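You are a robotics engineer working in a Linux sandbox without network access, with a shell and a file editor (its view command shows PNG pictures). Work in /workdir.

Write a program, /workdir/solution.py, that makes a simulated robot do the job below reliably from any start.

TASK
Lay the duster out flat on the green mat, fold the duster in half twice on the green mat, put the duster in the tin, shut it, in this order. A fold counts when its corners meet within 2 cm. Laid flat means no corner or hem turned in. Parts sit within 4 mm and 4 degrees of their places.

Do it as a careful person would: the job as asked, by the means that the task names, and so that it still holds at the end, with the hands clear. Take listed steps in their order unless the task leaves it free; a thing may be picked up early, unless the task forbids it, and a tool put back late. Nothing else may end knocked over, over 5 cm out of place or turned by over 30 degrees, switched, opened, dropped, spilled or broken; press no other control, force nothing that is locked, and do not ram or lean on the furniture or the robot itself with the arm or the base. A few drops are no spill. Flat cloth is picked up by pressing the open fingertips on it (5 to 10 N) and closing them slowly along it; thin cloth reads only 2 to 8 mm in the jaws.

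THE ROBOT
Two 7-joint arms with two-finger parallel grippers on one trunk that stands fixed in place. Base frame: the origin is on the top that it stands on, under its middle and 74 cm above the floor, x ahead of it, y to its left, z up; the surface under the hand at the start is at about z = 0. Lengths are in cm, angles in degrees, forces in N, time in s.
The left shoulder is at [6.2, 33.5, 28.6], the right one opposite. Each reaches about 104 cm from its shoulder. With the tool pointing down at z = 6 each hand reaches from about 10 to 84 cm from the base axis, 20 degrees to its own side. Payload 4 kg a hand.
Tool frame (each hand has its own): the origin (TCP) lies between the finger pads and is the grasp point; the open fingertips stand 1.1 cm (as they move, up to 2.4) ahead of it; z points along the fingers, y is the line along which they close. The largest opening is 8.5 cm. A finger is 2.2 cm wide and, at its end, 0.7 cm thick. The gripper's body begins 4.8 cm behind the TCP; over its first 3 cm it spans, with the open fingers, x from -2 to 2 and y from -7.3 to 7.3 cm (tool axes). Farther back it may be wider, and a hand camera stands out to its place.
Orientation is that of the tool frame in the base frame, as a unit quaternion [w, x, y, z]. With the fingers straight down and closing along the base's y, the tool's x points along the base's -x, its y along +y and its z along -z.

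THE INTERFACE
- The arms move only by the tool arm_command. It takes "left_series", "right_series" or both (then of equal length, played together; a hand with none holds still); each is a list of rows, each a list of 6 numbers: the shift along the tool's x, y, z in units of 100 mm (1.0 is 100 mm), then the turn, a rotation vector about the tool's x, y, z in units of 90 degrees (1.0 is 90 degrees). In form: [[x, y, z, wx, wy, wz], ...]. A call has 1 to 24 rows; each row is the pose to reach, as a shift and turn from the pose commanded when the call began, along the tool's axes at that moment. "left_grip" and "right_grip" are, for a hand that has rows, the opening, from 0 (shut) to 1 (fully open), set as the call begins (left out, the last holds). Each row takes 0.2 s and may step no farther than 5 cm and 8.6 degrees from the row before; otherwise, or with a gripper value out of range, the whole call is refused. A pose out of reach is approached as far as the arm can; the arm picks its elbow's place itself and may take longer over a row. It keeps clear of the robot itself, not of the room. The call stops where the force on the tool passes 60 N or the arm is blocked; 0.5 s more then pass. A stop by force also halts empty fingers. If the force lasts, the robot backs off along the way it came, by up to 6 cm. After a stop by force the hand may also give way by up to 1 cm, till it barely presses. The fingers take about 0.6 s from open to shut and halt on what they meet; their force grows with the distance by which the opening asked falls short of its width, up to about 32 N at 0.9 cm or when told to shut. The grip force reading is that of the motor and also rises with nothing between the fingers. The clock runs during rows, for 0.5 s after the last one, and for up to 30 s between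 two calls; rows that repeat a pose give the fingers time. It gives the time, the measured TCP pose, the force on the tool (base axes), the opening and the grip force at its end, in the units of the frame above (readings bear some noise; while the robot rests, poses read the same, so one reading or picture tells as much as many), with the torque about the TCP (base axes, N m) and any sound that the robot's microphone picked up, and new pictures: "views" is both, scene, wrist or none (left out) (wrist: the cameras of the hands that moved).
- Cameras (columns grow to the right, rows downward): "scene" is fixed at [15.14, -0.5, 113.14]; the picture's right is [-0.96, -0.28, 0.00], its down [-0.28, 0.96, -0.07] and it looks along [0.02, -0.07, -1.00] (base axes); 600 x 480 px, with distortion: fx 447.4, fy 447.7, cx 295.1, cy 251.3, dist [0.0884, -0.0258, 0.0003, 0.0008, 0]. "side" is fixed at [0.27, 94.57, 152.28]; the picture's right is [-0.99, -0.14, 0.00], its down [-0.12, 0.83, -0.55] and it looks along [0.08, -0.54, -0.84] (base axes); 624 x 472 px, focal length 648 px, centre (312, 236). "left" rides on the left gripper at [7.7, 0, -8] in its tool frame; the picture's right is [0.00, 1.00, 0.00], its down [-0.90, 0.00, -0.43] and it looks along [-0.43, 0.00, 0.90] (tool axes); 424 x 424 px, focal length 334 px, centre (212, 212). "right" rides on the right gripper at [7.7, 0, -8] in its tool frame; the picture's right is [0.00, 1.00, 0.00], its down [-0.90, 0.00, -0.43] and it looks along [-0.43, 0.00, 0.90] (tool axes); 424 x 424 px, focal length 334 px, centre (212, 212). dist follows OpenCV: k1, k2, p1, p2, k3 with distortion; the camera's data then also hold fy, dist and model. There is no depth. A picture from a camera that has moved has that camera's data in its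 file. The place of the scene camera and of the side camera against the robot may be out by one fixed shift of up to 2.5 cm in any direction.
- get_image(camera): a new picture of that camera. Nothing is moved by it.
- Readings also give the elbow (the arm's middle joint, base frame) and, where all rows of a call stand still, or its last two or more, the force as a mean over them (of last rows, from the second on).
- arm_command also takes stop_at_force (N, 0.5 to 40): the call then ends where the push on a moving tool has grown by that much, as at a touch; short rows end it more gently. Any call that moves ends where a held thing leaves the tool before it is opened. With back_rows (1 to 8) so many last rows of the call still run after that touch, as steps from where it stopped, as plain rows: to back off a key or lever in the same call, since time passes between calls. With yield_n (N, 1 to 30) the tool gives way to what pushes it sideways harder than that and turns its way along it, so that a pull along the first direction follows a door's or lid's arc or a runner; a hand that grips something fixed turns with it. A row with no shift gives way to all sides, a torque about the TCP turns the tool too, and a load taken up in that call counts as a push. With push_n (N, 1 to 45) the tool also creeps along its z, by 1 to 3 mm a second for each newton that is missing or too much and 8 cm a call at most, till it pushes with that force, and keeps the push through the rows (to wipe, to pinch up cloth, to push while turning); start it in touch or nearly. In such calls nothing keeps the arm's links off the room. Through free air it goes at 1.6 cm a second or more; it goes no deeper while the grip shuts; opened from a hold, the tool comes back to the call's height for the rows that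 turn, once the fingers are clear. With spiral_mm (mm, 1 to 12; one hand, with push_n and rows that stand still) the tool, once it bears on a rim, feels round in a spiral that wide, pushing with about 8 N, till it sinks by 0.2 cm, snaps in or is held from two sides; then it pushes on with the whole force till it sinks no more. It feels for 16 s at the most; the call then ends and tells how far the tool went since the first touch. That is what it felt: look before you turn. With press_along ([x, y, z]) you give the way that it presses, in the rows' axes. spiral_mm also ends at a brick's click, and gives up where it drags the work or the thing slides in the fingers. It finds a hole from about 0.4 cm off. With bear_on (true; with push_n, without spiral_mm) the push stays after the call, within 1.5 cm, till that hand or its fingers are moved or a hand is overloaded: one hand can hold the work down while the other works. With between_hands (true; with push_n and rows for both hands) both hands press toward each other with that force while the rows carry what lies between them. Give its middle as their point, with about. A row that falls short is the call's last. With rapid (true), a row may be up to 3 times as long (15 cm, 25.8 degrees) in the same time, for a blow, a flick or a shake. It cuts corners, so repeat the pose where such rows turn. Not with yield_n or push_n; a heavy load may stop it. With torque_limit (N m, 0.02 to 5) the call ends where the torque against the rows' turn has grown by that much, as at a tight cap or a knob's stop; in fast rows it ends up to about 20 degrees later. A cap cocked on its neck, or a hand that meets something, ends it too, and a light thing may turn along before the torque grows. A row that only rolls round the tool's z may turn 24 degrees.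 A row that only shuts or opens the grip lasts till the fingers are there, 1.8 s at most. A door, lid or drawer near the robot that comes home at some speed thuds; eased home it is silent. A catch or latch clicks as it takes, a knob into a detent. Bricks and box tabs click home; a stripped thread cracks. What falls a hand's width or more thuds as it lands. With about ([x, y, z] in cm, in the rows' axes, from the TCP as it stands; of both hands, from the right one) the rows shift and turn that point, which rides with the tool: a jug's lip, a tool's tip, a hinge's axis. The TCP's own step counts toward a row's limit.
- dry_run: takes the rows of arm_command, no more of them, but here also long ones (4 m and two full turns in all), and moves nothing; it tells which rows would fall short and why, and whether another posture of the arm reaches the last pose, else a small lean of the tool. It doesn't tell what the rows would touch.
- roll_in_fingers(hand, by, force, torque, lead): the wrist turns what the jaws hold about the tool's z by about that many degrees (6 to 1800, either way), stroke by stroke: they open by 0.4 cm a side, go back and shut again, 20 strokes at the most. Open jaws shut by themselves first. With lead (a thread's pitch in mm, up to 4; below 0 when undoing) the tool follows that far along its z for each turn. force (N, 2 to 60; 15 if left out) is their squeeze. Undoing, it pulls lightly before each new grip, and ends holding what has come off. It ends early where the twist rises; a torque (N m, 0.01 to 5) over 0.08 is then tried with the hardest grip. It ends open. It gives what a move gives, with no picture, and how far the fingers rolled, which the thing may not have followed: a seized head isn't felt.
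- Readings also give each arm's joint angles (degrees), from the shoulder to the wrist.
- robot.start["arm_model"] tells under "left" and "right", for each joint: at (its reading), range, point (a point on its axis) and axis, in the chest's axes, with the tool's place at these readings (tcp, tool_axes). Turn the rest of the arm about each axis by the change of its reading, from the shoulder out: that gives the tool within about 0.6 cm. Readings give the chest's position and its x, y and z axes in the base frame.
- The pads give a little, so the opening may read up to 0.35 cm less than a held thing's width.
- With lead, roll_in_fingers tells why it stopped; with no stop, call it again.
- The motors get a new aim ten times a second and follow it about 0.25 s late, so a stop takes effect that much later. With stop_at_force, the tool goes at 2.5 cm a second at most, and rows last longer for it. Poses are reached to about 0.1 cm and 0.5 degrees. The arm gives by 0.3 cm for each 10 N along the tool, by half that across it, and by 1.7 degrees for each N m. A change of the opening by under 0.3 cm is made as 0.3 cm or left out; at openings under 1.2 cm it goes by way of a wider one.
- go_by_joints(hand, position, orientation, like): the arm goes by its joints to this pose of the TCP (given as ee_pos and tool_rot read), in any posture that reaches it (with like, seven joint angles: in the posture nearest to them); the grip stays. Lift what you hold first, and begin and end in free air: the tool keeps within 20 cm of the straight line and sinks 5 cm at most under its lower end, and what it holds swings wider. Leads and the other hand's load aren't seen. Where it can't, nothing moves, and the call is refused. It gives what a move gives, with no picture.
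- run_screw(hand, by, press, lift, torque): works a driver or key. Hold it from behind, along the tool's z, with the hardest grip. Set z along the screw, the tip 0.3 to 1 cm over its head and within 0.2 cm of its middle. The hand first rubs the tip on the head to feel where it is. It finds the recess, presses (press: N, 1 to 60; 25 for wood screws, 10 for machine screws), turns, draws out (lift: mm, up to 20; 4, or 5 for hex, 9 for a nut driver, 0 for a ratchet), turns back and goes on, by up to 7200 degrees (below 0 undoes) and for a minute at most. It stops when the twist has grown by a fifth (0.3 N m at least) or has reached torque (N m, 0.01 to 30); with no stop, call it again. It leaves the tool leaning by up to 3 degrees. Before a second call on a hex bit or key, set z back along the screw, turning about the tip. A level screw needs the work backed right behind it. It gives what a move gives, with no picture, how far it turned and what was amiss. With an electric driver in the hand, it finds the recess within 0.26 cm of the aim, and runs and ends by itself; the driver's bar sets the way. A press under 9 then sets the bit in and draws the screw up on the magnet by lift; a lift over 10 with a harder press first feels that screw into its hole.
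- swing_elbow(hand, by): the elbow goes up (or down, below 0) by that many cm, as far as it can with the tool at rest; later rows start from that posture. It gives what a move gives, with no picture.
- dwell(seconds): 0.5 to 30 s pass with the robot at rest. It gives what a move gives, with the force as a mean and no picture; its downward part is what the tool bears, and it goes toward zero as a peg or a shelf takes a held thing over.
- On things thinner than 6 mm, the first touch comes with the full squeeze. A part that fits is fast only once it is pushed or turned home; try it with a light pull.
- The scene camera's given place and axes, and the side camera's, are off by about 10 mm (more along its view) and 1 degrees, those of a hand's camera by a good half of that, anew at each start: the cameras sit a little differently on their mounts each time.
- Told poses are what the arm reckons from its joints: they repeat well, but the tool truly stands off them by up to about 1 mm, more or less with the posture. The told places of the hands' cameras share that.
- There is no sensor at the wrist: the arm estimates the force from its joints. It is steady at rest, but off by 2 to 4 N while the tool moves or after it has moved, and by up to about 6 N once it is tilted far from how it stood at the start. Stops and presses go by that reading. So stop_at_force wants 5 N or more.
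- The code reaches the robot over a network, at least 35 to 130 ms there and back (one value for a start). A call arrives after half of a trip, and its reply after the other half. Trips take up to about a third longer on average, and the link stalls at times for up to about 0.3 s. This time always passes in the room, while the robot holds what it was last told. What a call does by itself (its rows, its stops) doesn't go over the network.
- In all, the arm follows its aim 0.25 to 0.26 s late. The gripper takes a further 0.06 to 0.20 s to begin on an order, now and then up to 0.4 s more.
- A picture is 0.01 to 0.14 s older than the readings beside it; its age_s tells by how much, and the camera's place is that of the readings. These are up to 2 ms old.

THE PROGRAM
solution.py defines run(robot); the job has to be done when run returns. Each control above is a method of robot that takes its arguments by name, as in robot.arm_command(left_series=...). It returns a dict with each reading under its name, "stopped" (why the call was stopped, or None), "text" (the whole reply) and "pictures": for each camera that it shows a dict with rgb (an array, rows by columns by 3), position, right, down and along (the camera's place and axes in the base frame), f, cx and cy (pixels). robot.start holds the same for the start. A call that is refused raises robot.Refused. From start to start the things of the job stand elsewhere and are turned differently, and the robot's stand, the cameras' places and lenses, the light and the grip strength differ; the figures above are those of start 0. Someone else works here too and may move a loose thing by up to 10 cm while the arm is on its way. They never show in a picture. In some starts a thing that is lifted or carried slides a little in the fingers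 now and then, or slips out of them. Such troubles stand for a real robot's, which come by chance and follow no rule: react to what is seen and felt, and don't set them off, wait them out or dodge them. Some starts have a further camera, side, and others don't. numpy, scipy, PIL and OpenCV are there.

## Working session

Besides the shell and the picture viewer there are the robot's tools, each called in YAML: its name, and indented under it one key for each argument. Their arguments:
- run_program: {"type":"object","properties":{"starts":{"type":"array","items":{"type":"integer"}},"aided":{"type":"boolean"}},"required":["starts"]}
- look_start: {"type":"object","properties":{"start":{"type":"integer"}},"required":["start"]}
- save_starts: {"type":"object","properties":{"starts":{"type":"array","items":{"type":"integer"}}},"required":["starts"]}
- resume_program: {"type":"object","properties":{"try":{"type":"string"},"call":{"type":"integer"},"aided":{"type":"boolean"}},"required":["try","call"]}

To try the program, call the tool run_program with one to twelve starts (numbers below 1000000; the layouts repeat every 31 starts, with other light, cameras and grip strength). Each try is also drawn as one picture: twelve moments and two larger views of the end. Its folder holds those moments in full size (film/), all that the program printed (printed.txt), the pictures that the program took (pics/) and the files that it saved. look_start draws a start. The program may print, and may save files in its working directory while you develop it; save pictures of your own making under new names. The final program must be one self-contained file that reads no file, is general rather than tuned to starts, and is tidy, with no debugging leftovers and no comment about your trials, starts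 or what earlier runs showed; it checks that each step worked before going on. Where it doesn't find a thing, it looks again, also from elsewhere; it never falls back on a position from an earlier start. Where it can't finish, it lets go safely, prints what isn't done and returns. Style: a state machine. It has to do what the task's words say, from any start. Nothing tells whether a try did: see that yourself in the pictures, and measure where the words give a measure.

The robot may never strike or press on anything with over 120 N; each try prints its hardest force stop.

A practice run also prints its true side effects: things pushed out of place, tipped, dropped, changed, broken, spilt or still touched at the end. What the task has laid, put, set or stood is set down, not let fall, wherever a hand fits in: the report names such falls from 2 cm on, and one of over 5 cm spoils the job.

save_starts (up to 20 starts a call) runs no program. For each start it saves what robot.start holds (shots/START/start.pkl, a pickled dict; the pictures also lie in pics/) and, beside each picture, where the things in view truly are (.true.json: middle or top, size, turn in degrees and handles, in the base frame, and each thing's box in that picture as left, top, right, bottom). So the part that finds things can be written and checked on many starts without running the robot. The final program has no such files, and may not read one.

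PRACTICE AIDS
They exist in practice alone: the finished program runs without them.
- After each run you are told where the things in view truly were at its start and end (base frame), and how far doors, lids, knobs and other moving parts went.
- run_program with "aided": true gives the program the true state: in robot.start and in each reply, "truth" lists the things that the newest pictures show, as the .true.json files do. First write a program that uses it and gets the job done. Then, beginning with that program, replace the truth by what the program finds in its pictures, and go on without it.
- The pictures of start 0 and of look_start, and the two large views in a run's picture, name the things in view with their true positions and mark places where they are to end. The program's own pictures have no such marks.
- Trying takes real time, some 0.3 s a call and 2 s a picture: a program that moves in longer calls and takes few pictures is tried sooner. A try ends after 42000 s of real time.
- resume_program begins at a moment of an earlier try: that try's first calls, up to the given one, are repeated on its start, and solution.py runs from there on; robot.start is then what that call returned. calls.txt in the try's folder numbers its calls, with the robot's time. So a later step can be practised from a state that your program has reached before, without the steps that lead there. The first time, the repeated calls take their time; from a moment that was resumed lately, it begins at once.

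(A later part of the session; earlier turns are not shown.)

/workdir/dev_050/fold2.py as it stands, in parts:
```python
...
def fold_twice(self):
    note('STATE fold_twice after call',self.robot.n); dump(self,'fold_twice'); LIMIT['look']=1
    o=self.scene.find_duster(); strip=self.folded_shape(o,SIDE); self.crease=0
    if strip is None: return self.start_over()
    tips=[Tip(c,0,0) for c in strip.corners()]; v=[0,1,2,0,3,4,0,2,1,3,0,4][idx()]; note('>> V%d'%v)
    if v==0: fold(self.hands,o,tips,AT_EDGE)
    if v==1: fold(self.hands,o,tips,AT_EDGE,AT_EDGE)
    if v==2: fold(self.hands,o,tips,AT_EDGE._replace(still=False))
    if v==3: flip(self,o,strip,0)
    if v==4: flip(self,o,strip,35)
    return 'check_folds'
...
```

```bash
cd /workdir; ls dev_044 | tr '\n' ' '; grep -n "AT_PACKET" dev_044/*.py; sed -n '/def bear_on/,/def glide/p' dev_044/arms.py; ls -t dev_044/s*.py | head -3; cat dev_044/$(cd dev_044; ls -t s[0-9]*.py | head -1); sed -n '/^STOW_PATH/p;/def take_packet/,/def lies_in_tin/p' dev_044/tin.py; sed -n '/def take_layers/,/def back_off/p' dev_044/hands.py
```

```text
arms.py cloth.py core.py eyes.py fake.py flat.py fold.py fold2.py fold3.py fold4.py full.py hands.py lay1.py lid1.py lid2.py main.py old sc1.py sc2.py scene.py sight.py spy.py st4.py st5.py st6.py st7.py st8.py st9.py tin.py tri.py two.py x3.py dev_044/fold3.py:37:    global AT_PACKET
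dev_044/fold3.py:38:    AT_PACKET=AT_PACKET._replace(layers=[.6,.5,.7][idx()%3]); side=[-90,-90,90,90][idx()%4]; note('>> S%d'%side)
dev_044/fold4.py:37:    global AT_PACKET
dev_044/fold4.py:38:    k=idx()%4; w=[8.0,6.2,6.2,0][k]; AT_PACKET=AT_PACKET._replace(opening=w,depth=w/2-.9); note('>> S%d'%k)
dev_044/hands.py:13:AT_PACKET = Pinch(1.7, 5.7, 10.0, 90, 0.0, 0.6)
dev_044/st4.py:7:    global AT_PACKET,SCOOP_BACK,SCOOP_IN
dev_044/st4.py:10:        w=[5.2,6.2][k]; AT_PACKET=AT_PACKET._replace(opening=w,depth=w/2-.9); return _take_packet(hands,outline,packet)
dev_044/st6.py:7:    global AT_PACKET
dev_044/st6.py:8:    AT_PACKET=AT_PACKET._replace(opening=[5.2,6.2][idx()%2]); return _begin(robot)
dev_044/st7.py:7:    global AT_PACKET,AT_CREASE,RAISE_ASIDE,RAISE_PATH,LOWER_PATH
dev_044/st7.py:8:    AT_PACKET=AT_PACKET._replace(opening=[5.2,6.2][idx()%2])
dev_044/st8.py:36:        d,o=PV[(idx()+k*(1 if idx()//4%2 else 3))%4]; pinch=AT_PACKET._replace(depth=d,opening=o)
dev_044/st9.py:7:    global AT_PACKET,FLIP_ASIDE
dev_044/st9.py:8:    AT_PACKET=AT_PACKET._replace(push=[10.,15.][idx()//2%2])
dev_044/tin.py:52:    hands.take_layers("right", packet.centre, packet.yaw + 180, AT_PACKET, outline)
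dev_044/tin.py:53:    return AT_PACKET.depth + AT_PACKET.opening / 2
dev_044/tri.py:122:    global AT_PACKET
dev_044/tri.py:123:    k=2 if idx() in(0,9,15,4,16) else 1; w=[6.2,5.2,6.2,4.8][k]; AT_PACKET=AT_PACKET._replace(opening=w,depth=w/2-.9); note('>> S%d'%k)
dev_044/two.py:87:    global AT_PACKET
dev_044/two.py:88:    k=[0,1,2,0,1,2,0,1,3,3,1,3][idx()]; w=[6.2,5.2,6.2,4.8][k]; AT_PACKET=AT_PACKET._replace(opening=w,depth=w/2-.9); note('>> S%d'%k)
    def bear_on(self, hand, p, opening, push):
        """Sets the fingertips on what lies at pose p; gives the force reading that stands for no push."""
        self.move({hand: [p + 4 * UP, p + UP]}, step=2.5, grip={hand: opening})
        zero = np.clip(self.force(hand)[2], -1, 4)
        self.touch(hand, p - 1.6 * UP)
        self.press(hand, [self.where(hand)] * 2, zero + push)
        return zero

    def pinch(self, hand, p, opening, push, inward=None):
        """Presses the open fingertips down at pose p and closes them along what they stand on.

        If inward is given, the finger on that side pins the layers and the other pushes their edges up to it.
        """
        def close(width, force, shift):
            self.press(hand, [self.where(hand) + pose(shift, 0, 0)] * 3, zero + force, grip={hand: width})

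        zero, across, stages = self.bear_on(hand, p, opening, push), np.zeros(2), 1
        if inward is not None:
            across, stages = unit(inward), round((opening - 1.4) / 0.7)
        for width in np.linspace(opening, 1.4, stages + 1)[1:]:
            close(width, push, across * (opening - 1.4) / stages / 2)
        close(0.5, 4, 0.3 * across)
        close(0, 3, 0.15 * unit(p[3]))
        self.hold([hand], 1)
        self.move({hand: self.where(hand) + 0.6 * UP})
        return self.holds(hand)

    def glide(self, routes, fixed_end=True, step=3.5, **options):
dev_044/st9.py
dev_044/st8.py
dev_044/st7.py
STOW_PATH = ((19, 19, 0), (18.5, 15, 0), (13, 13.5, 0), (8, 10, 0), (3, 5.8, -6), (0, 3, -14), (0, 1.6, -16))
def take_packet(hands, outline, packet):
    """Pinches the folded duster at the middle of its second fold; gives how much of it that takes up."""
    hands.scene.park("left")
    hands.take_layers("right", packet.centre, packet.yaw + 180, AT_PACKET, outline)
    return AT_PACKET.depth + AT_PACKET.opening / 2


def stow_packet(hands, outline, packet):
    """Lifts the folded duster by its second fold and draws it into the tin."""
    def route(way):
        end = tin.centre + last * unit(way)
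        return [pose(end - before * unit(way), z, way + grip, lean, way) for before, z, lean in STOW_PATH]

    scene, arms, tin, hand = hands.scene, hands.arms, hands.scene.tin, "right"
    last = min(FOLDED / 2 + 0.7 - take_packet(hands, outline, packet), 4.2)
    p = arms.where(hand)
    grip = nearest(90, p[3] - packet.yaw, 180)
    hands.carry({hand: [pose(p[:2] - back * unit(packet.yaw), z, p[3]) + [0, 0, 0, 0, *(share * p[4:])]
                        for back, z, share in ((1, 5, 0.7), (3, 11, 0.3), (3, 19, 0))]})
    scene.mind(scene.lid)
    scene.duster = tin.centre
    way = min(nearest(tin.yaw + np.arange(0, 360, 90), packet.yaw),
              key=lambda way: ((way - packet.yaw) / 120)**2 + max(3 - room_for(hand, route(way), arms.boxes).min(), 0))
    for _ in range(3):
        way, aim = nearest(tin.yaw, way, 90), tin.centre
        hands.carry({hand: pose(aim - 4 * unit(way), 19, way + grip)})
        if scene.follow(tin, [hands.eyes.snap(hand)]) > 0.2 and dist(tin.centre, aim) < 2:
            break
    way = nearest(tin.yaw, way, 90)
    hands.carry({hand: route(way)[:2]})
    hands.carry({hand: route(way)[2:]}, step=1.2, stop_at_force=12)
    arms.move({hand: [arms.where(hand) + pose(1.2 * unit(way), 0.3, 0)] * 3}, grip={hand: arms.width(hand) + 2.4})
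    hands.lift(hand)
    scene.mind(tin, scene.lid)


def lies_in_tin(sight, tin):
    def take_layers(self, hand, inside, inward, pinch, outline):
        """Pinches all layers at a fold, which lies straight outward from a place inside the outline."""
        def upon(seen):
            spot = seen.rim_toward(inside, inward + 180) + pinch.depth * unit(inward)
            tilt = np.degrees(pinch.layers / (pinch.opening + FINGER))
            return unwound(hand, pose(spot, 0.5, inward - 90, tilt, inward + 180))

        p = upon(outline)
        for attempt in range(4):
            close = self.hover(hand, p, pinch.opening)
            if attempt == 0:
                self.compare(close, outline)
            p = upon(close) if close.area > 20 else p
            if self.arms.pinch(hand, p, pinch.opening, pinch.push, inward) and self.arms.width(hand) > 0.7 * pinch.layers - 0.13:
                return
            self.back_off(hand, p, inward, pinch.opening)
            pinch = pinch._replace(depth=pinch.depth + 0.1, opening=pinch.opening + 0.2)
        raise Trouble("the duster does not come into the fingers")

    def back_off(self, hand, p, inward, opening):ls: cannot access 's[0-9]*.py': No such file or directory
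cat: dev_044/: Is a directory
```

```bash
cd /workdir; python3 t42.py 044 047 048 049 050 2>&1 | cut -c1-220 | head -70; cat t42.py | head -30
```

```text
044 155 S0 o5.7 p10.0 tilt5.4 w [0.76] 0.72 chg 1.5 in -0.4 -0.3 -0.4 -0.1 -0.0 -0.2 -0.1 z 2.51 2.59 2.71 2.80 2.85 2.87 2.95 2.97
044 157 S0 o5.7 p10.0 tilt5.4 w [0.33] 0.33 chg 1.7 in -0.4 -0.4 -0.2 -0.3 -0.1 +0.0 -0.2 z 2.34 2.40 2.51 2.56 2.64 2.66 2.69 2.78
044 158 S1 o5.7 p15.0 tilt5.4 w [0.97] 0.97 chg 0.4 in -0.5 -0.4 -0.5 -0.3 -0.1 +0.1 -0.1 z 2.44 2.47 2.58 2.68 2.76 2.75 2.82 2.87
044 160 S1 o5.7 p15.0 tilt5.4 w [1.05] 1.05 chg 0.6 in -0.4 -0.4 -0.3 -0.3 -0.0 -0.0 -0.0 z 2.42 2.47 2.57 2.68 2.74 2.77 2.78 2.88
044 161 S0 o5.7 p10.0 tilt5.4 w [0.43] 0.4 chg 2.7 in -0.4 -0.4 -0.5 -0.2 -0.1 -0.1 -0.4 z 2.42 2.48 2.63 2.72 2.77 2.79 2.84 2.91
044 162 S0 o5.7 p10.0 tilt5.4 w [0.72] 0.72 chg 1.5 in -0.3 -0.2 -0.4 -0.0 -0.2 -0.1 -0.1 z 2.40 2.47 2.59 2.66 2.72 2.74 2.79 2.84
044 163 S1 o5.7 p15.0 tilt5.4 w [0.36] 0.36 chg 0.5 in -0.5 -0.5 -0.4 -0.3 -0.1 -0.1 -0.4 z 2.43 2.45 2.59 2.69 2.73 2.74 2.82 2.89
044 165 S1 o5.7 p15.0 tilt5.4 w [1.03] 1.03 chg 0.9 in -0.6 -0.7 -0.5 -0.2 -0.0 -0.2 -0.1 z 2.38 2.45 2.54 2.62 2.70 2.73 2.77 2.84
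044 167 S0 o5.7 p10.0 tilt5.4 w [0.8] 0.76 chg 0.9 in -0.4 -0.4 -0.4 -0.3 -0.1 +0.1 -0.1 z 2.38 2.47 2.63 2.70 2.71 2.75 2.79 2.86
044 169 S0 o5.7 p10.0 tilt5.4 w [0.43] 0.41 chg 1.7 in -0.3 -0.4 -0.0 +0.2 -0.0 -0.1 -0.2 z 2.38 2.45 2.57 2.67 2.67 2.75 2.78 2.88
044 173 S1 o5.7 p15.0 tilt5.4 w [0.48] 0.48 chg 2.2 in -0.5 -0.1 -0.5 -0.1 -0.2 +0.0 +0.2 z 2.41 2.43 2.59 2.65 2.74 2.74 2.75 2.85
044 181 S1 o5.7 p15.0 tilt5.4 w [0.61] 0.61 chg 1.8 in -0.4 -0.3 -0.4 -0.4 +0.1 +0.1 -0.3 z 2.37 2.44 2.55 2.65 2.70 2.74 2.76 2.85
047 314 S0 o5.2 p13.0 tilt6.0 w [0.96] 0.96 chg 0.9 in +0.1 -0.2 -0.1 -0.2 +0.0 +0.3 +0.2 z 2.51 2.50 2.57 2.66 2.72 2.73 2.79 2.84
047 339 S0 o5.2 p13.0 tilt6.0 w [0.4] 0.4 chg 4.1 in +0.1 -0.1 -0.2 -0.1 +0.0 +0.3 -0.0 z 2.56 2.53 2.64 2.67 2.76 2.79 2.79 2.97
048 341 S0 o5.2 p10.0 tilt6.0 w [0.43] 0.43 chg 1.8 in +0.1 +0.0 +0.0 +0.2 +0.1 +0.2 +0.0 z 2.54 2.51 2.63 2.72 2.77 2.75 2.82 2.91
048 343 S0 o5.2 p10.0 tilt6.0 w [1.12] 1.12 chg 1.8 in +0.1 -0.1 -0.1 -0.2 -0.1 +0.0 +0.2 z 2.54 2.52 2.56 2.67 2.73 2.75 2.80 2.86
048 344 S0 o5.2 p10.0 tilt6.0 w [0.36] 0.36 chg 2.9 in +0.1 -0.1 +0.1 +0.0 -0.0 +0.3 +0.0 z 2.58 2.54 2.62 2.70 2.75 2.75 2.82 2.88
048 347 S0 o5.2 p13.0 tilt6.0 w [0.39] 0.39 chg 2.2 in +0.1 -0.2 +0.0 -0.3 -0.1 +0.0 -0.1 z 2.53 2.51 2.58 2.69 2.73 2.76 2.80 2.85
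048 348 S0 o5.2 p13.0 tilt6.0 w [0.99] 0.99 chg 0.4 in +0.2 -0.3 -0.3 -0.3 +0.0 -0.1 +0.1 z 2.45 2.50 2.54 2.63 2.70 2.74 2.77 2.84
048 363 S0 o5.2 p13.0 tilt6.0 w [0.89] 0.89 chg 0.6 in +0.1 -0.1 -0.2 -0.2 +0.1 +0.2 +0.3 z 2.52 2.50 2.59 2.67 2.73 2.75 2.79 2.86
048 364 S0 o5.2 p10.0 tilt6.0 w [0.43] 0.43 chg 3.0 in +0.1 -0.2 -0.2 -0.1 +0.0 +0.1 -0.1 z 2.53 2.49 2.56 2.65 2.71 2.75 2.81 2.86
048 368 S0 o5.2 p13.0 tilt6.0 w [0.75] 0.75 chg 1.5 in +0.1 -0.2 -0.2 -0.3 -0.0 -0.1 +0.1 z 2.50 2.49 2.57 2.66 2.71 2.77 2.78 2.87
049 377 S  o5.2 p13.0 tilt6.0 w [1.04] 1.04 chg 0.8 in +0.1 -0.4 -0.6 -0.4 -0.6 -0.8 -0.3 z 2.48 2.43 2.53 2.70 2.77 2.81 2.82 2.76
049 378 S  o5.2 p13.0 tilt6.0 w [0.78] 0.78 chg 3.1 in +0.0 -0.4 -0.4 -0.4 -0.6 -0.8 -0.2 z 2.51 2.49 2.56 2.74 2.79 2.84 2.82 2.81
049 380 S  o5.2 p13.0 tilt6.0 w [0.87] 0.87 chg 0.8 in +0.1 -0.2 -0.2 -0.4 -0.4 -0.7 -0.2 z 2.51 2.49 2.59 2.72 2.78 2.83 2.81 2.79
049 389 S  o5.2 p13.0 tilt6.0 w [1.08] 1.08 chg 2.0 in +0.1 -0.1 -0.3 -0.2 -0.3 -0.5 -0.1 z 2.52 2.46 2.60 2.68 2.80 2.84 2.86 2.83
049 390 S  o5.2 p13.0 tilt6.0 w [1.09] 1.09 chg 1.6 in +0.1 -0.1 -0.1 -0.3 -0.2 -0.6 -0.2 z 2.48 2.50 2.58 2.71 2.80 2.82 2.83 2.80
049 391 S  o5.2 p13.0 tilt6.0 w [0.68] 0.68 chg 3.2 in +0.1 -0.3 -0.4 -0.6 -0.7 -0.7 -0.3 z 2.52 2.52 2.59 2.78 2.80 2.85 2.83 2.79
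049 393 S  o5.2 p13.0 tilt6.0 w [0.97] 0.97 chg 0.8 in +0.1 -0.2 -0.4 -0.3 -0.5 -0.6 -0.1 z 2.55 2.50 2.65 2.76 2.83 2.85 2.85 2.83
049 398 S  o5.2 p13.0 tilt6.0 w [0.85] 0.32 chg 2.0 in +0.1 -0.3 -0.3 -0.4 -0.3 -0.6 -0.1 z 2.51 2.47 2.58 2.75 2.79 2.86 2.83 2.81
050 406  o5.2 p13.0 tilt6.0 w [0.79] 0.79 chg 16.3 in +0.1 -0.1 -0.2 -0.6 -1.1 -1.2 -0.7 z 2.59 2.53 2.65 2.77 2.84 2.84 2.88 2.84
050 407  o5.6 p13.0 tilt5.6 w [0.29, 0.29, 0.33] 0.33 chg 0.4 in -0.0 -0.4 +0.1 -0.5 -0.5 -0.5 -0.8 -0.8 z 2.48 2.43 2.52 2.69 2.73 2.82 2.84 2.83 2.91
050 408  o5.2 p13.0 tilt6.0 w [1.04] 1.04 chg 2.2 in +0.1 -0.3 -0.2 -0.3 -0.4 -0.6 -0.1 z 2.49 2.51 2.56 2.72 2.79 2.81 2.81 2.82
050 410  o5.2 p13.0 tilt6.0 w [0.59] 0.59 chg 1.4 in +0.1 -0.4 -0.3 -0.3 -0.6 -0.7 -0.2 z 2.53 2.49 2.55 2.71 2.78 2.83 2.81 2.75
050 412  o5.2 p13.0 tilt6.0 w [0.32] 0.28 chg 1.2 in +0.1 -0.2 -0.2 -0.4 -0.5 -0.6 -0.4 z 2.51 2.48 2.54 2.67 2.76 2.77 2.80 2.75
050 413  o5.2 p13.0 tilt6.0 w [0.84] 0.8 chg 2.5 in +0.0 -0.3 -0.4 -0.4 -0.7 -0.7 -0.2 z 2.48 2.45 2.55 2.70 2.75 2.78 2.77 2.74
050 414  o5.2 p13.0 tilt6.0 w [0.5] 0.4 chg 4.1 in +0.1 -0.2 -0.3 -0.2 -0.4 -0.5 -0.4 z 2.45 2.41 2.51 2.63 2.73 2.74 2.71 2.67
050 415  o5.2 p13.0 tilt6.0 w [0.99] 0.99 chg 13.8 in +0.1 -0.2 -0.3 -0.4 -0.5 -0.6 -0.2 z 2.51 2.48 2.55 2.71 2.78 2.82 2.85 2.79
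050 416  o5.2 p13.0 tilt6.0 w [0.99] 0.33 chg 1.4 in +0.1 -0.3 -0.2 -0.3 -0.5 -0.5 -0.1 z 2.51 2.49 2.58 2.73 2.77 2.81 2.81 2.80
050 417  o5.2 p13.0 tilt6.0 w [0.72] 0.19 chg 18.0 in +0.1 -0.3 -0.4 -0.3 -0.6 -0.8 -0.1 z 2.54 2.51 2.62 2.71 2.80 2.84 2.84 2.83
050 421  o5.2 p13.0 tilt6.0 w [1.07] 1.05 chg 0.8 in +0.0 -0.1 -0.2 -0.3 +0.1 -0.0 +0.0 z 2.53 2.51 2.62 2.72 2.81 2.87 2.83 2.80
# packet pinch: parameters, widths, corner spread before and after
import sys,glob,re,ast,numpy as np
np.set_printoptions(precision=1,suppress=True,floatmode='fixed',sign=' ',linewidth=200)
for r in sys.argv[1:]:
  for d in sorted(glob.glob(f'runs/{r}_start*'),key=lambda s:int(s.split('start')[-1])):
    try: L=open(d+'/log.txt').read().split('\n')
    except: continue
    st=None; D0=D1=None; ws=[]; par=None; hang=None; seq=[]; order=None; pend=False; done=False; S=''
    for l in L:
        if l.startswith('STATE'):
            if st=='stow' and par: done=True
            st=l.split()[1]; pend=True
        if done and st!='check_tin': break
        if l.startswith('>> S'): S=l[3:5]
        m=re.match(r'(\d+) \w+ t=',l)
        if m: push='push_n' in l
        if l.startswith('    r [') and st=='stow':
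            p=np.array(ast.literal_eval(l[6:l.index(']')+1])); w=float(l.split(' w ')[1].split()[0]); F=ast.literal_eval(l[l.index('F [')+2:].split(']')[0]+']')
            if push and hang is None: seq.append((w,F[1],p[1],p[2]))
        if l.startswith('== pinch') and st=='stow' and 'right' in l:
            m=re.match(r'== pinch \[\. right (\[.*?\]) (\S+) (\S+)',l); P0=ast.literal_eval(m[1]); par=f'o{m[2][:3]} p{m[3][:4]} tilt{np.hypot(*P0[4:]):.1f}'; ws.append(w); sq=seq; seq=[]
        if l.startswith('    T'):
            T=np.array(ast.literal_eval(l[6:l.index(' top')])); D=np.linalg.norm(T[:,None]-T,axis=-1).max()
            if st=='stow' and D0 is None: D0=D; T0=T
            if st=='stow' and par and p[2]>18 and hang is None: hang=(T[:,2]-p[2]).min(); wh=w
            if st in('stow','check_tin') and hang and p[2]<6 or st=='check_tin': D1=D; T1=T
    if par and D1 and hang:
        M=lambda T:np.linalg.norm(T[:,None,:2]-T[:,:2],axis=-1)
        print(d[5:8],d[14:].ljust(3),S,par,'w',ws,wh,'chg %.1f'%abs(M(T1)-M(T0)).max(),'in',' '.join(f'{c+a/2-sq[0][2]-sq[0][0]/2:+.1f}' for a,b,c,z in sq[1:-1]),'z',' '.join(f'{z:.2f}' for a,b,c,z in sq[:-1]))
```

```bash
cd /workdir; cat t22.py | head -40; for s in 411 406 415 417; do echo == $s; grep -E "^STATE|^>> (drag|lay|smooth|place|rub_out|start_over|let_go)|^PRINT" runs/050_start$s/log.txt | awk '/start_over/{f=1} f' | sed 's/after call//; s/STATE/S/' | cut -c1-60 | tr '\n' ';' | cut -c1-1500; echo; done; grep -h "real=" runs/050_start411/log.txt | awk 'NR%60==0{print $3,$4}' | tr '\n' ' '
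```

```text
# t22.py RUN...: sequence of spread steps with truth after each
import sys,re,glob
import numpy as np
for R in sys.argv[1:]:
  for run in sorted(glob.glob(f'runs/{R}_start*')):
    out=[];T=None;on=False
    for l in open(run+'/log.txt'):
        if l.startswith('    T'):
            m=re.match(r'    T (\[\[.*?\]\]) top (\S+) open (\S+)',l); T=(np.array(eval(m[1])),float(m[2]),m[3])
        if l.startswith('STATE'):
            s=l.split()[1]; on=s=='spread'
            if s=='fold_once': out.append('FOLD'); break
        if on and l.startswith('== find_duster') and T:
            c=T[0]; d=min(np.linalg.norm(c[0,:2]-c[2,:2]),np.linalg.norm(c[1,:2]-c[3,:2]))
            out.append(f"[{T[2]} d{d:.0f} z{T[1]:.1f}]")
        if on and re.match(r'>> (drag|lay|smooth|place)',l): out.append(l.split()[1][:2].upper())
        if on and l.startswith('PRINT'): out.append('!')
    print(run[5:8]+run[14:],' '.join(out[1:]))
== 411
>> start_over [.];S make_room  299 t 595.0;S spread  301 t 598.7;>> lay [. Pair(c1.2 along44 {left:Tip([31.0, 28.6] -133 q0.9;S spread  334 t 660.2;>> lay [. Pair(c1.8 along69 {left:Tip([27.9, 30.0] -136 q0.7;S spread  381 t 746.2;>> lay [. Pair(c2.1 along13 {left:Tip([33.6, 29.9] -120 q0.7;S spread  414 t 809.5;>> lay [. Pair(c6.8 along16 {left:Tip([32.9, 31.9] -116 q0.8;PRINT ENOUGH;

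== 406
>> start_over [.];S make_room  252 t 515.8;S make_room  261 t 532.7;S spread  263 t 535.3;>> drag [. 1];S spread  285 t 586.7;>> lay [. Pair(c0.8 along2 {left:Tip([38.6, 15.1] 143 q0.86);S spread  321 t 661.7;>> lay [. Pair(c1.0 along79 {left:Tip([32.2, 29.7] -133 q0.0;S spread  356 t 729.8;>> lay [. Pair(c1.2 along97 {left:Tip([29.8, 31.4] -87 q0.29;S spread  392 t 796.1;>> smooth [. R([20.45, 18.14] -2.4 [27.8, 27.8] t0.0) [Tip([;S spread  403 t 819.3;>> smooth [. R([26.85, 23.52] 4.6 [27.8, 27.8] t0.0) [Tip([3;S spread  412 t 837.5;>> smooth [. R([31.75, 20.04] 1.6 [27.8, 27.8] t0.0) [Tip([4;S spread  423 t 859.5;>> lay [. Pair(c0.1 along2 {left:Tip([46.0, 8.0] 145 q0.89) ;PRINT ENOUGH;

== 415
>> start_over [.];S make_room  221 t 475.3;S make_room  230 t 491.5;S make_room  239 t 506.0;S make_room  248 t 521.0;S spread  250 t 523.7;>> drag [. 1];S spread  273 t 581.5;>> lay [. Pair(c1.1 along99 {left:Tip([31.7, 30.4] -102 q0.5;S spread  311 t 666.3;>> lay [. Pair(c2.9 along-44 {left:Tip([24.9, 10.5] 87 q0.97;S spread  346 t 742.1;>> lay [. Pair(c1.4 along105 {left:Tip([31.2, 28.0] -119 q0.;PRINT ENOUGH;

== 417
>> start_over [.];S make_room  215 t 443.6;S make_room  224 t 459.6;S spread  226 t 462.3;>> drag [. 1];S spread  250 t 521.7;>> lay [. Pair(c1.6 along68 {left:Tip([33.3, 34.9] -114 q0.9;S spread  298 t 622.6;>> lay [. Pair(c0.6 along24 {left:Tip([36.2, 12.1] 167 q0.94;S spread  336 t 695.6;>> smooth [. R([25.81, 15.64] 16.2 [27.8, 27.8] t0.0) [Tip([;S spread  346 t 719.2;>> smooth [. R([22.54, 9.58] 15.7 [27.8, 27.8] t0.0) [Tip([2;S spread  355 t 734.1;>> smooth [. R([19.66, 3.11] 14.3 [27.8, 27.8] t0.0) [Tip([2;S spread  365 t 750.9;>> rub_out [. Tip([7.4, 16.6] 335 q0.99) [6.2, 18.0] False];S spread  383 t 780.0;>> smooth [. R([23.63, 9.91] 21.7 [27.8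, 27.8] t0.0) [Tip([2;S spread  393 t 796.0;>> lay [. Pair(c0.1 along21 {left:Tip([40.1, -0.4] 155 q0.98;S spread  429 t 858.0;>> smooth [. R([22.59, 11.58] 11.7 [27.8, 27.8] t0.0) [Tip([;S spread  443 t 885.0;>> smooth [. R([22.59, 11.49] 11.7 [27.8, 27.8] t0.0) [Tip([;PRINT ENOUGH;

t=152.9 real=303 t=264.4 real=1105 t=376.7 real=2117 t=479.8 real=2800 t=597.9 real=3658 t=707.0 real=4236 t=829.0 real=5051 
```

```bash
cd /workdir; cat dev/scene.py dev/cloth.py; cat st.py
```

```text
# ---------------------------------------------------------------- the things

PARK = {"left": pose((20, 62), 31, 60), "right": pose((46, -36), 24, 0)}
ROOM = [Rect((115, 0), 0, (100, 400), 200), Rect((0, -111), 0, (400, 100), 200), Rect((50, 92), 0, (28, 100), 32)]
SEARCH = np.array([(36, -20), (42, 4), (30, -40), (18, -14), (24, 18)], float)
TIN_SIDE, TIN_HEIGHT, TIN_WALL = 18.6, 5.0, 0.5
LID_HEIGHT, IN_TIN = 1.5, 1.0


class Scene:
    """Finds the things and keeps where they were last seen."""

    def __init__(self, arms, eyes):
        self.arms, self.eyes = arms, eyes
        self.mat = self.tin = self.lid = self.duster = None
        self.mind()

    def mind(self, *boxes):
        """Sets which boxes the arms keep clear of, besides the room."""
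        self.arms.boxes = ROOM + list(boxes)

    def park(self, hand):
        if dist(self.arms.where(hand)[:3], PARK[hand][:3]) > 2:
            self.arms.travel(hand, unwound(hand, PARK[hand]))

    def overview(self, colour, least):
        """A colour's largest patch on the work top, from the fixed camera, if need be with the arms aside."""
        for aside in ((), HANDS):
            for hand in aside:
                self.park(hand)
            chart = Chart([self.eyes.snap("scene")], colour, (25, -10), 48, 0.5).keep_largest(2.0)
            if chart.area > least:
                return chart
        return None

    def find_mat(self):
        """Finds the mat, and by it how the hand cameras sit on their mounts."""
        seen = self.overview("green", 700)
        if seen is None:
            raise Trouble("the mat is not in sight")
        rough = bounding(seen.rim, 0.2)
        corner = max(rough.corners(), key=lambda c: c[0] - c[1])
        near = corner + (rough.centre - corner) * 0.35
        views = {"left": ((near, 32, 8, -140), (near, 26, 8, 50), (rough.centre, 56, 18, -40)),
                 "right": ((rough.centre, 56, 18, 70), (near, 26, 8, -30), (near, 32, 8, 170))}
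        sights = []
        for hand, places in views.items():
            self.park(OTHER[hand])
            sights += [(hand, self.eyes.look(hand, *place)) for place in places]
        wide = Chart([sights[2][1], sights[3][1]], "green", rough.centre, 35, 0.4).keep_largest(1.5)
        if wide.area < 700:
            raise Trouble("the mat is not in sight")
        mat, fixes = calibrate(sights, bounding(wide.rim, 0.2))
        self.mat = mat.facing(0)
        self.eyes.fixes.update(fixes)

    def find_boxes(self):
        """Finds the tin and its lid, from as many places as that takes."""
        self.park("left")
        sights = []
        for place in SEARCH:
            sights.append(self.eyes.look("right", place, 62, 20))
            found = {knob: square for square, knob in find_squares(sights, TIN_SIDE, (30, -15), 45, 0.45)}
            if len(found) == 2:
                self.tin, self.lid = fit_box(sights, found[False], TIN_HEIGHT)[0], fit_box(sights, found[True], LID_HEIGHT)[0]
                return self.mind(self.tin, self.lid)
        raise Trouble("the tin and its lid are not both in sight")

    def measure(self, box):
        """Looks closely at a box that was seen before, and follows it if it has been moved."""
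        self.park("left")
        for turn in (None, None, 120):
            sight = self.eyes.look("right", box.centre, 32 + box.top, 12, turn and self.arms.where("right")[3] + turn)
            before = box.centre
            if self.follow(box, [sight]) > 0.6 and dist(box.centre, before) < 4:
                return sight
        self.find_boxes()
        raise Trouble("the tin or its lid was not where it had been")

    def find_knob(self):
        """The place of the lid's knob, however the lid lies, as seen from straight above."""
        self.park("left")
        for place in ((self.tin.centre + self.lid.centre) / 2, self.tin.centre, self.lid.centre, *SEARCH):
            for height, reach in ((56, 28), (32, 9)):
                place = place if place is None else knob_in(self.eyes.look("right", place, height, reach / 2), place, reach)
            if place is not None:
                return place
        raise Trouble("the lid is not in sight")

    @staticmethod
    def follow(box, sights):
        """Fits a box's place to sights; gives the share of its outline that they bear out."""
        guesses = [box] + [square for square, _ in find_squares(sights, TIN_SIDE, box.centre, 13, 0.15)[:1]]
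        fit, share = max((fit_box(sights, guess, box.top) for guess in guesses), key=lambda f: f[1])
        if share > 0.25:
            box.centre, box.yaw = fit.centre, nearest(fit.yaw, box.yaw, 90)
        return share

    def find_duster(self):
        """The duster's outline, from as many places as it takes to see nearly all of it."""
        if self.duster is None:
            seen = self.overview("yellow", 40)
            self.duster = SEARCH[0] if seen is None else seen.rim.mean(0)
        hand = "left" if self.duster[1] < -8 and self.duster[0] < 25 else "right"
        self.park(OTHER[hand])
        sights, places = [], list(SEARCH)
        while len(sights) < 3 and places:
            yaw = self.arms.where(hand)[3] + 110 if sights else None
            sights.append(self.eyes.look(hand, self.duster, 48, 16, yaw))
            outline = Outline(sights, self.duster, 30)
            if outline.area < 60:
                sights, self.duster = [], places.pop(0)
                continue
            self.duster = outline.centre
            if outline.open.mean() > 0.95:
                break
        if not sights:
            self.duster = None
            raise Trouble("the duster is not in sight")
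        return outline

    def support(self, xy):
        """The height of what cloth lies on at a place."""
        return self.lid.top if self.lid.outside(xy) < 1 else IN_TIN if self.tin.outside(xy) < -TIN_WALL else 0.0


# ---------------------------------------------------------------- the duster's outline

SIDE = 27.8
HEM, DIAGONAL = 27.3, 39.1
FOLDED = SIDE / 2 + 0.2
RIM_STEP = 0.1


class Tip:
    """A point of the outline that juts out; quality tells how much it looks like a plain corner."""

    def __init__(self, place, inward, quality):
        self.place, self.inward, self.quality = place, inward, quality


def line_through(points):
    """Middle of points and their direction, from the first to the last."""
    middle = points.mean(0)
    along = np.linalg.svd(points - middle, full_matrices=False)[2][0]
    return middle, along * np.sign(along @ (points[-1] - points[0]))


def cross(a, b):
    return a[..., 0] * b[..., 1] - a[..., 1] * b[..., 0]


class Outline(Chart):
    """The duster as seen from above: its rim, anticlockwise in even steps, and its tips."""

    def __init__(self, sights, centre, reach, z=0.3, blue_hides=True):
        super().__init__(sights, "yellow", centre, reach, RIM_STEP, z, blue_hides)
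        self.keep_largest(RIM_STEP)
        self.tips, self.open = [], np.zeros(len(self.rim), bool)
        if self.area > 4:
            rim = gaussian_filter1d(self.rim[::-1], 1.5, axis=0, mode="wrap")
            walked = np.r_[0, np.linalg.norm(np.diff(rim, axis=0), axis=1).cumsum()]
            self.rim = np.c_[tuple(np.interp(np.arange(0, walked[-1], RIM_STEP), walked, c) for c in rim.T)]
            self.open = self.read(cv2.erode(np.uint8(self.seen | self.mask), self.disc(0.4), borderValue=0), self.rim) > 0
            self.centre = self.xy[self.mask].mean(0)
            self.find_tips()

    def stretch(self, first, last):
        return np.arange(first, last) % len(self.rim)

    def find_tips(self):
        before, after = self.rim - np.roll(self.rim, 12, 0), np.roll(self.rim, -12, 0) - self.rim
        turn = np.degrees(np.arctan2(cross(before, after), (before * after).sum(1)))
        for i in np.flatnonzero((turn > 32) & (turn == maximum_filter1d(turn, 25, mode="wrap"))):
            if not self.open[self.stretch(i - 20, i + 20)].all():
                continue
            (a, to_tip), (b, away) = (line_through(self.rim[self.stretch(i + k, i + k + 17)]) for k in (-21, 5))
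            angle = 180 - np.degrees(np.arctan2(cross(to_tip, away), to_tip @ away))
            apex = a + to_tip * cross(b - a, away) / max(cross(to_tip, away), 0.2)
            blunt = np.linalg.norm(self.rim[self.stretch(i - 5, i + 6)] - apex, axis=1).min()
            quality = np.exp(-((angle - 88) / 26)**2 - (max(blunt - 0.2, 0) / 0.3)**2)
            self.tips.append(Tip(apex if blunt < 0.4 else self.rim[i], heading(away - to_tip), quality))

    def fit(self, size):
        """The rectangle of a size whose sides follow most of the outline without cutting through it."""
        rim, half = self.rim[self.open | (self.open.sum() < 30)][::3], np.asarray(size) / 2
        tries = []
        for yaw in range(0, 180, 2):
            axes = np.array([unit(yaw), unit(yaw + 90)])
            along = self.rim @ axes.T
            tries += [Rect(np.array(c) @ axes, yaw, size) for c in product(*zip(along.min(0) + half, along.max(0) - half))]
        gaps = np.array([rect.outside(rim) for rect in tries])
        best = tries[(np.exp(-(gaps / 0.5)**2) - 2 * (gaps > 0.8)).sum(1).argmax()]
        v = least_squares(lambda v: Rect(v[:2], v[2], size).outside(rim), np.r_[best.centre, best.yaw],
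                          loss="cauchy", f_scale=0.3, max_nfev=20).x
        return Rect(v[:2], v[2], size)

    def tip_near(self, place, within):
        """The most corner-like tip near a place, if there is one."""
        return max((t for t in self.tips if dist(t.place, place) < within), key=lambda t: t.quality, default=None)

    def corner_tips(self, rect):
        """The tips at a rectangle's corners; where none is seen, the corner or the outline's nearest point stands in."""
        tips = []
        for k, corner in enumerate(rect.corners()):
            tip, gaps = self.tip_near(corner, 3.5), np.linalg.norm(self.rim - corner, axis=1)
            place = tip.place if tip and tip.quality > 0.3 else self.rim[gaps.argmin()] if self.open[gaps.argmin()] else corner
            tips.append(Tip(place, rect.yaw + 225 + 90 * k, tip.quality + 0.01 if tip else 0))
        return tips

    def share(self, rect):
        """The duster's area against a rectangle's, counting what is hidden of the rectangle as covered."""
        hidden = ~self.seen & ~self.mask & (rect.outside(self.xy) < 0)
        return (self.area + hidden.sum() * self.cell**2) / rect.size.prod()

    def farthest(self, direction):
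        """The point of the outline that lies farthest in a direction."""
        place = self.rim[(self.rim @ unit(direction)).argmax()]
        return Tip(place, heading(self.centre - place), 0)

    def rim_toward(self, place, direction):
        """Where a line from a place inside the outline leaves it."""
        offsets = self.rim - place
        return self.rim[(offsets @ unit(direction) / np.linalg.norm(offsets, axis=1)).argmax()]

    def between(self, a, b):
        """The length of the rim between two places on it, the shorter way round."""
        steps = abs(np.subtract(*(np.linalg.norm(self.rim - place, axis=1).argmin() for place in (a, b))))
        return min(steps, len(self.rim) - steps) * RIM_STEP

    def misfit(self, rect):
        """How far (cm) the outline falls short of a rectangle at the most, and how far it juts out of it."""
        gaps = rect.outside(self.rim[self.open])
        return -gaps.min(initial=0), gaps.max(initial=0)

    def flaws(self, tips):
        """By how much (cm) the diagonals between four tips fall short, and the outline bulges beyond them."""
        corners = np.array([tip.place for tip in tips])
        sides = np.roll(corners, -1, 0) - corners
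        beyond = cross(self.rim[self.open][:, None] - corners, sides) / np.maximum(np.linalg.norm(sides, axis=1), 1)
        return DIAGONAL - np.linalg.norm(corners[:2] - corners[2:], axis=1).min(), beyond.max(initial=0)

    def differs(self, earlier):
        """Whether this outline, as far as it is seen, is not where an earlier one was."""
        rims = [self.rim[self.open][::5], earlier.rim[earlier.open][::5]]
        rims[1] = rims[1][self.read(cv2.erode(np.uint8(self.seen), self.disc(1.0)), rims[1]) > 0]
        rims[0] = rims[0][earlier.read(cv2.erode(np.uint8(earlier.seen), self.disc(1.0)), rims[0]) > 0]
        if not len(self.rim):
            return True
        gaps = np.hstack([np.linalg.norm(a[:, None] - b[::3], axis=-1).min(1) for a, b in zip(rims, (earlier.rim, self.rim))])
        return len(gaps) > 0 and np.mean(gaps > 1.5) > 0.35
# st.py SIZE COLS run[:from-to] ...: top-down picture at each find_duster, labelled with what followed
from off import *
import pickle,os
size,cols=int(sys.argv[1]),int(sys.argv[2]); cx,cy,reach=map(float,os.environ.get('A','20,14,27').split(',')); ims=[]
for run in sys.argv[3:]:
    lo,hi=0,9999
    if ':' in run: run,r=run.split(':'); lo,hi=map(int,r.split('-'))
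    st=pickle.load(open(sorted(glob.glob(f'runs/{run}/state*.pk'))[-1],'rb')); items=[]; n=0; pics=[]; last=None
    for l in open(f'runs/{run}/log.txt'):
        m=re.match(r'(\d+) \w+ t=',l)
        if m:
            n=int(m[1])
            if "'wrist'" in l: pics.append(n)
        if l.startswith('STATE'): pics=[]
        if l.startswith('== find_duster'): last=[pics[-1],[],re.search(r'Outline\((a\S+)',l)[1]]; items.append(last)
        if last and re.match(r'>> (drag|lay|tug|\w+)|STATE (fold|check|stow|put)|PRINT',l) and l.split()[1] not in('take','trail','stretch','release','let_go','move_tin'): last[1].append(l.split()[1][:8] if l[0]!='P' else '!')
    for n,acts,area in items:
        if not lo<=n<=hi: continue
        d=ld(run,n); r=R0(); r.start=d; a=Arms(r); c=[k for k in d['pictures'] if k in HANDS][0]; p=d['pictures'][c]
        s=Sight(p,st['gains'][c],st['fixes'][c],((),()),a.width(c)); s.rgb=p['rgb']; t={t['name']:t for t in d.get('truth',[])}.get('duster')
        o=Outline([s],(cx,cy) if not t or t['centre'][1]>-8 else t['centre'][:2],reach); o.rim=o.rim[:0]
        ims.append(draw(s,o,t and np.array(t['own_corners']),f"{run[9:]}.{n} {t and t['lies_open']} {area} {' '.join(acts)}",size))
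    if os.environ.get('R'):
        while len(ims)%cols: ims.append(0*ims[0])
show(ims,cols)
```

```bash
cd /workdir; R=1 A=22,14,26 python3 st.py 330 6 050_start411:280-999 050_start406:260-430 050_start415:240-999 050_start417:220-400
```

```text
(no output)
```

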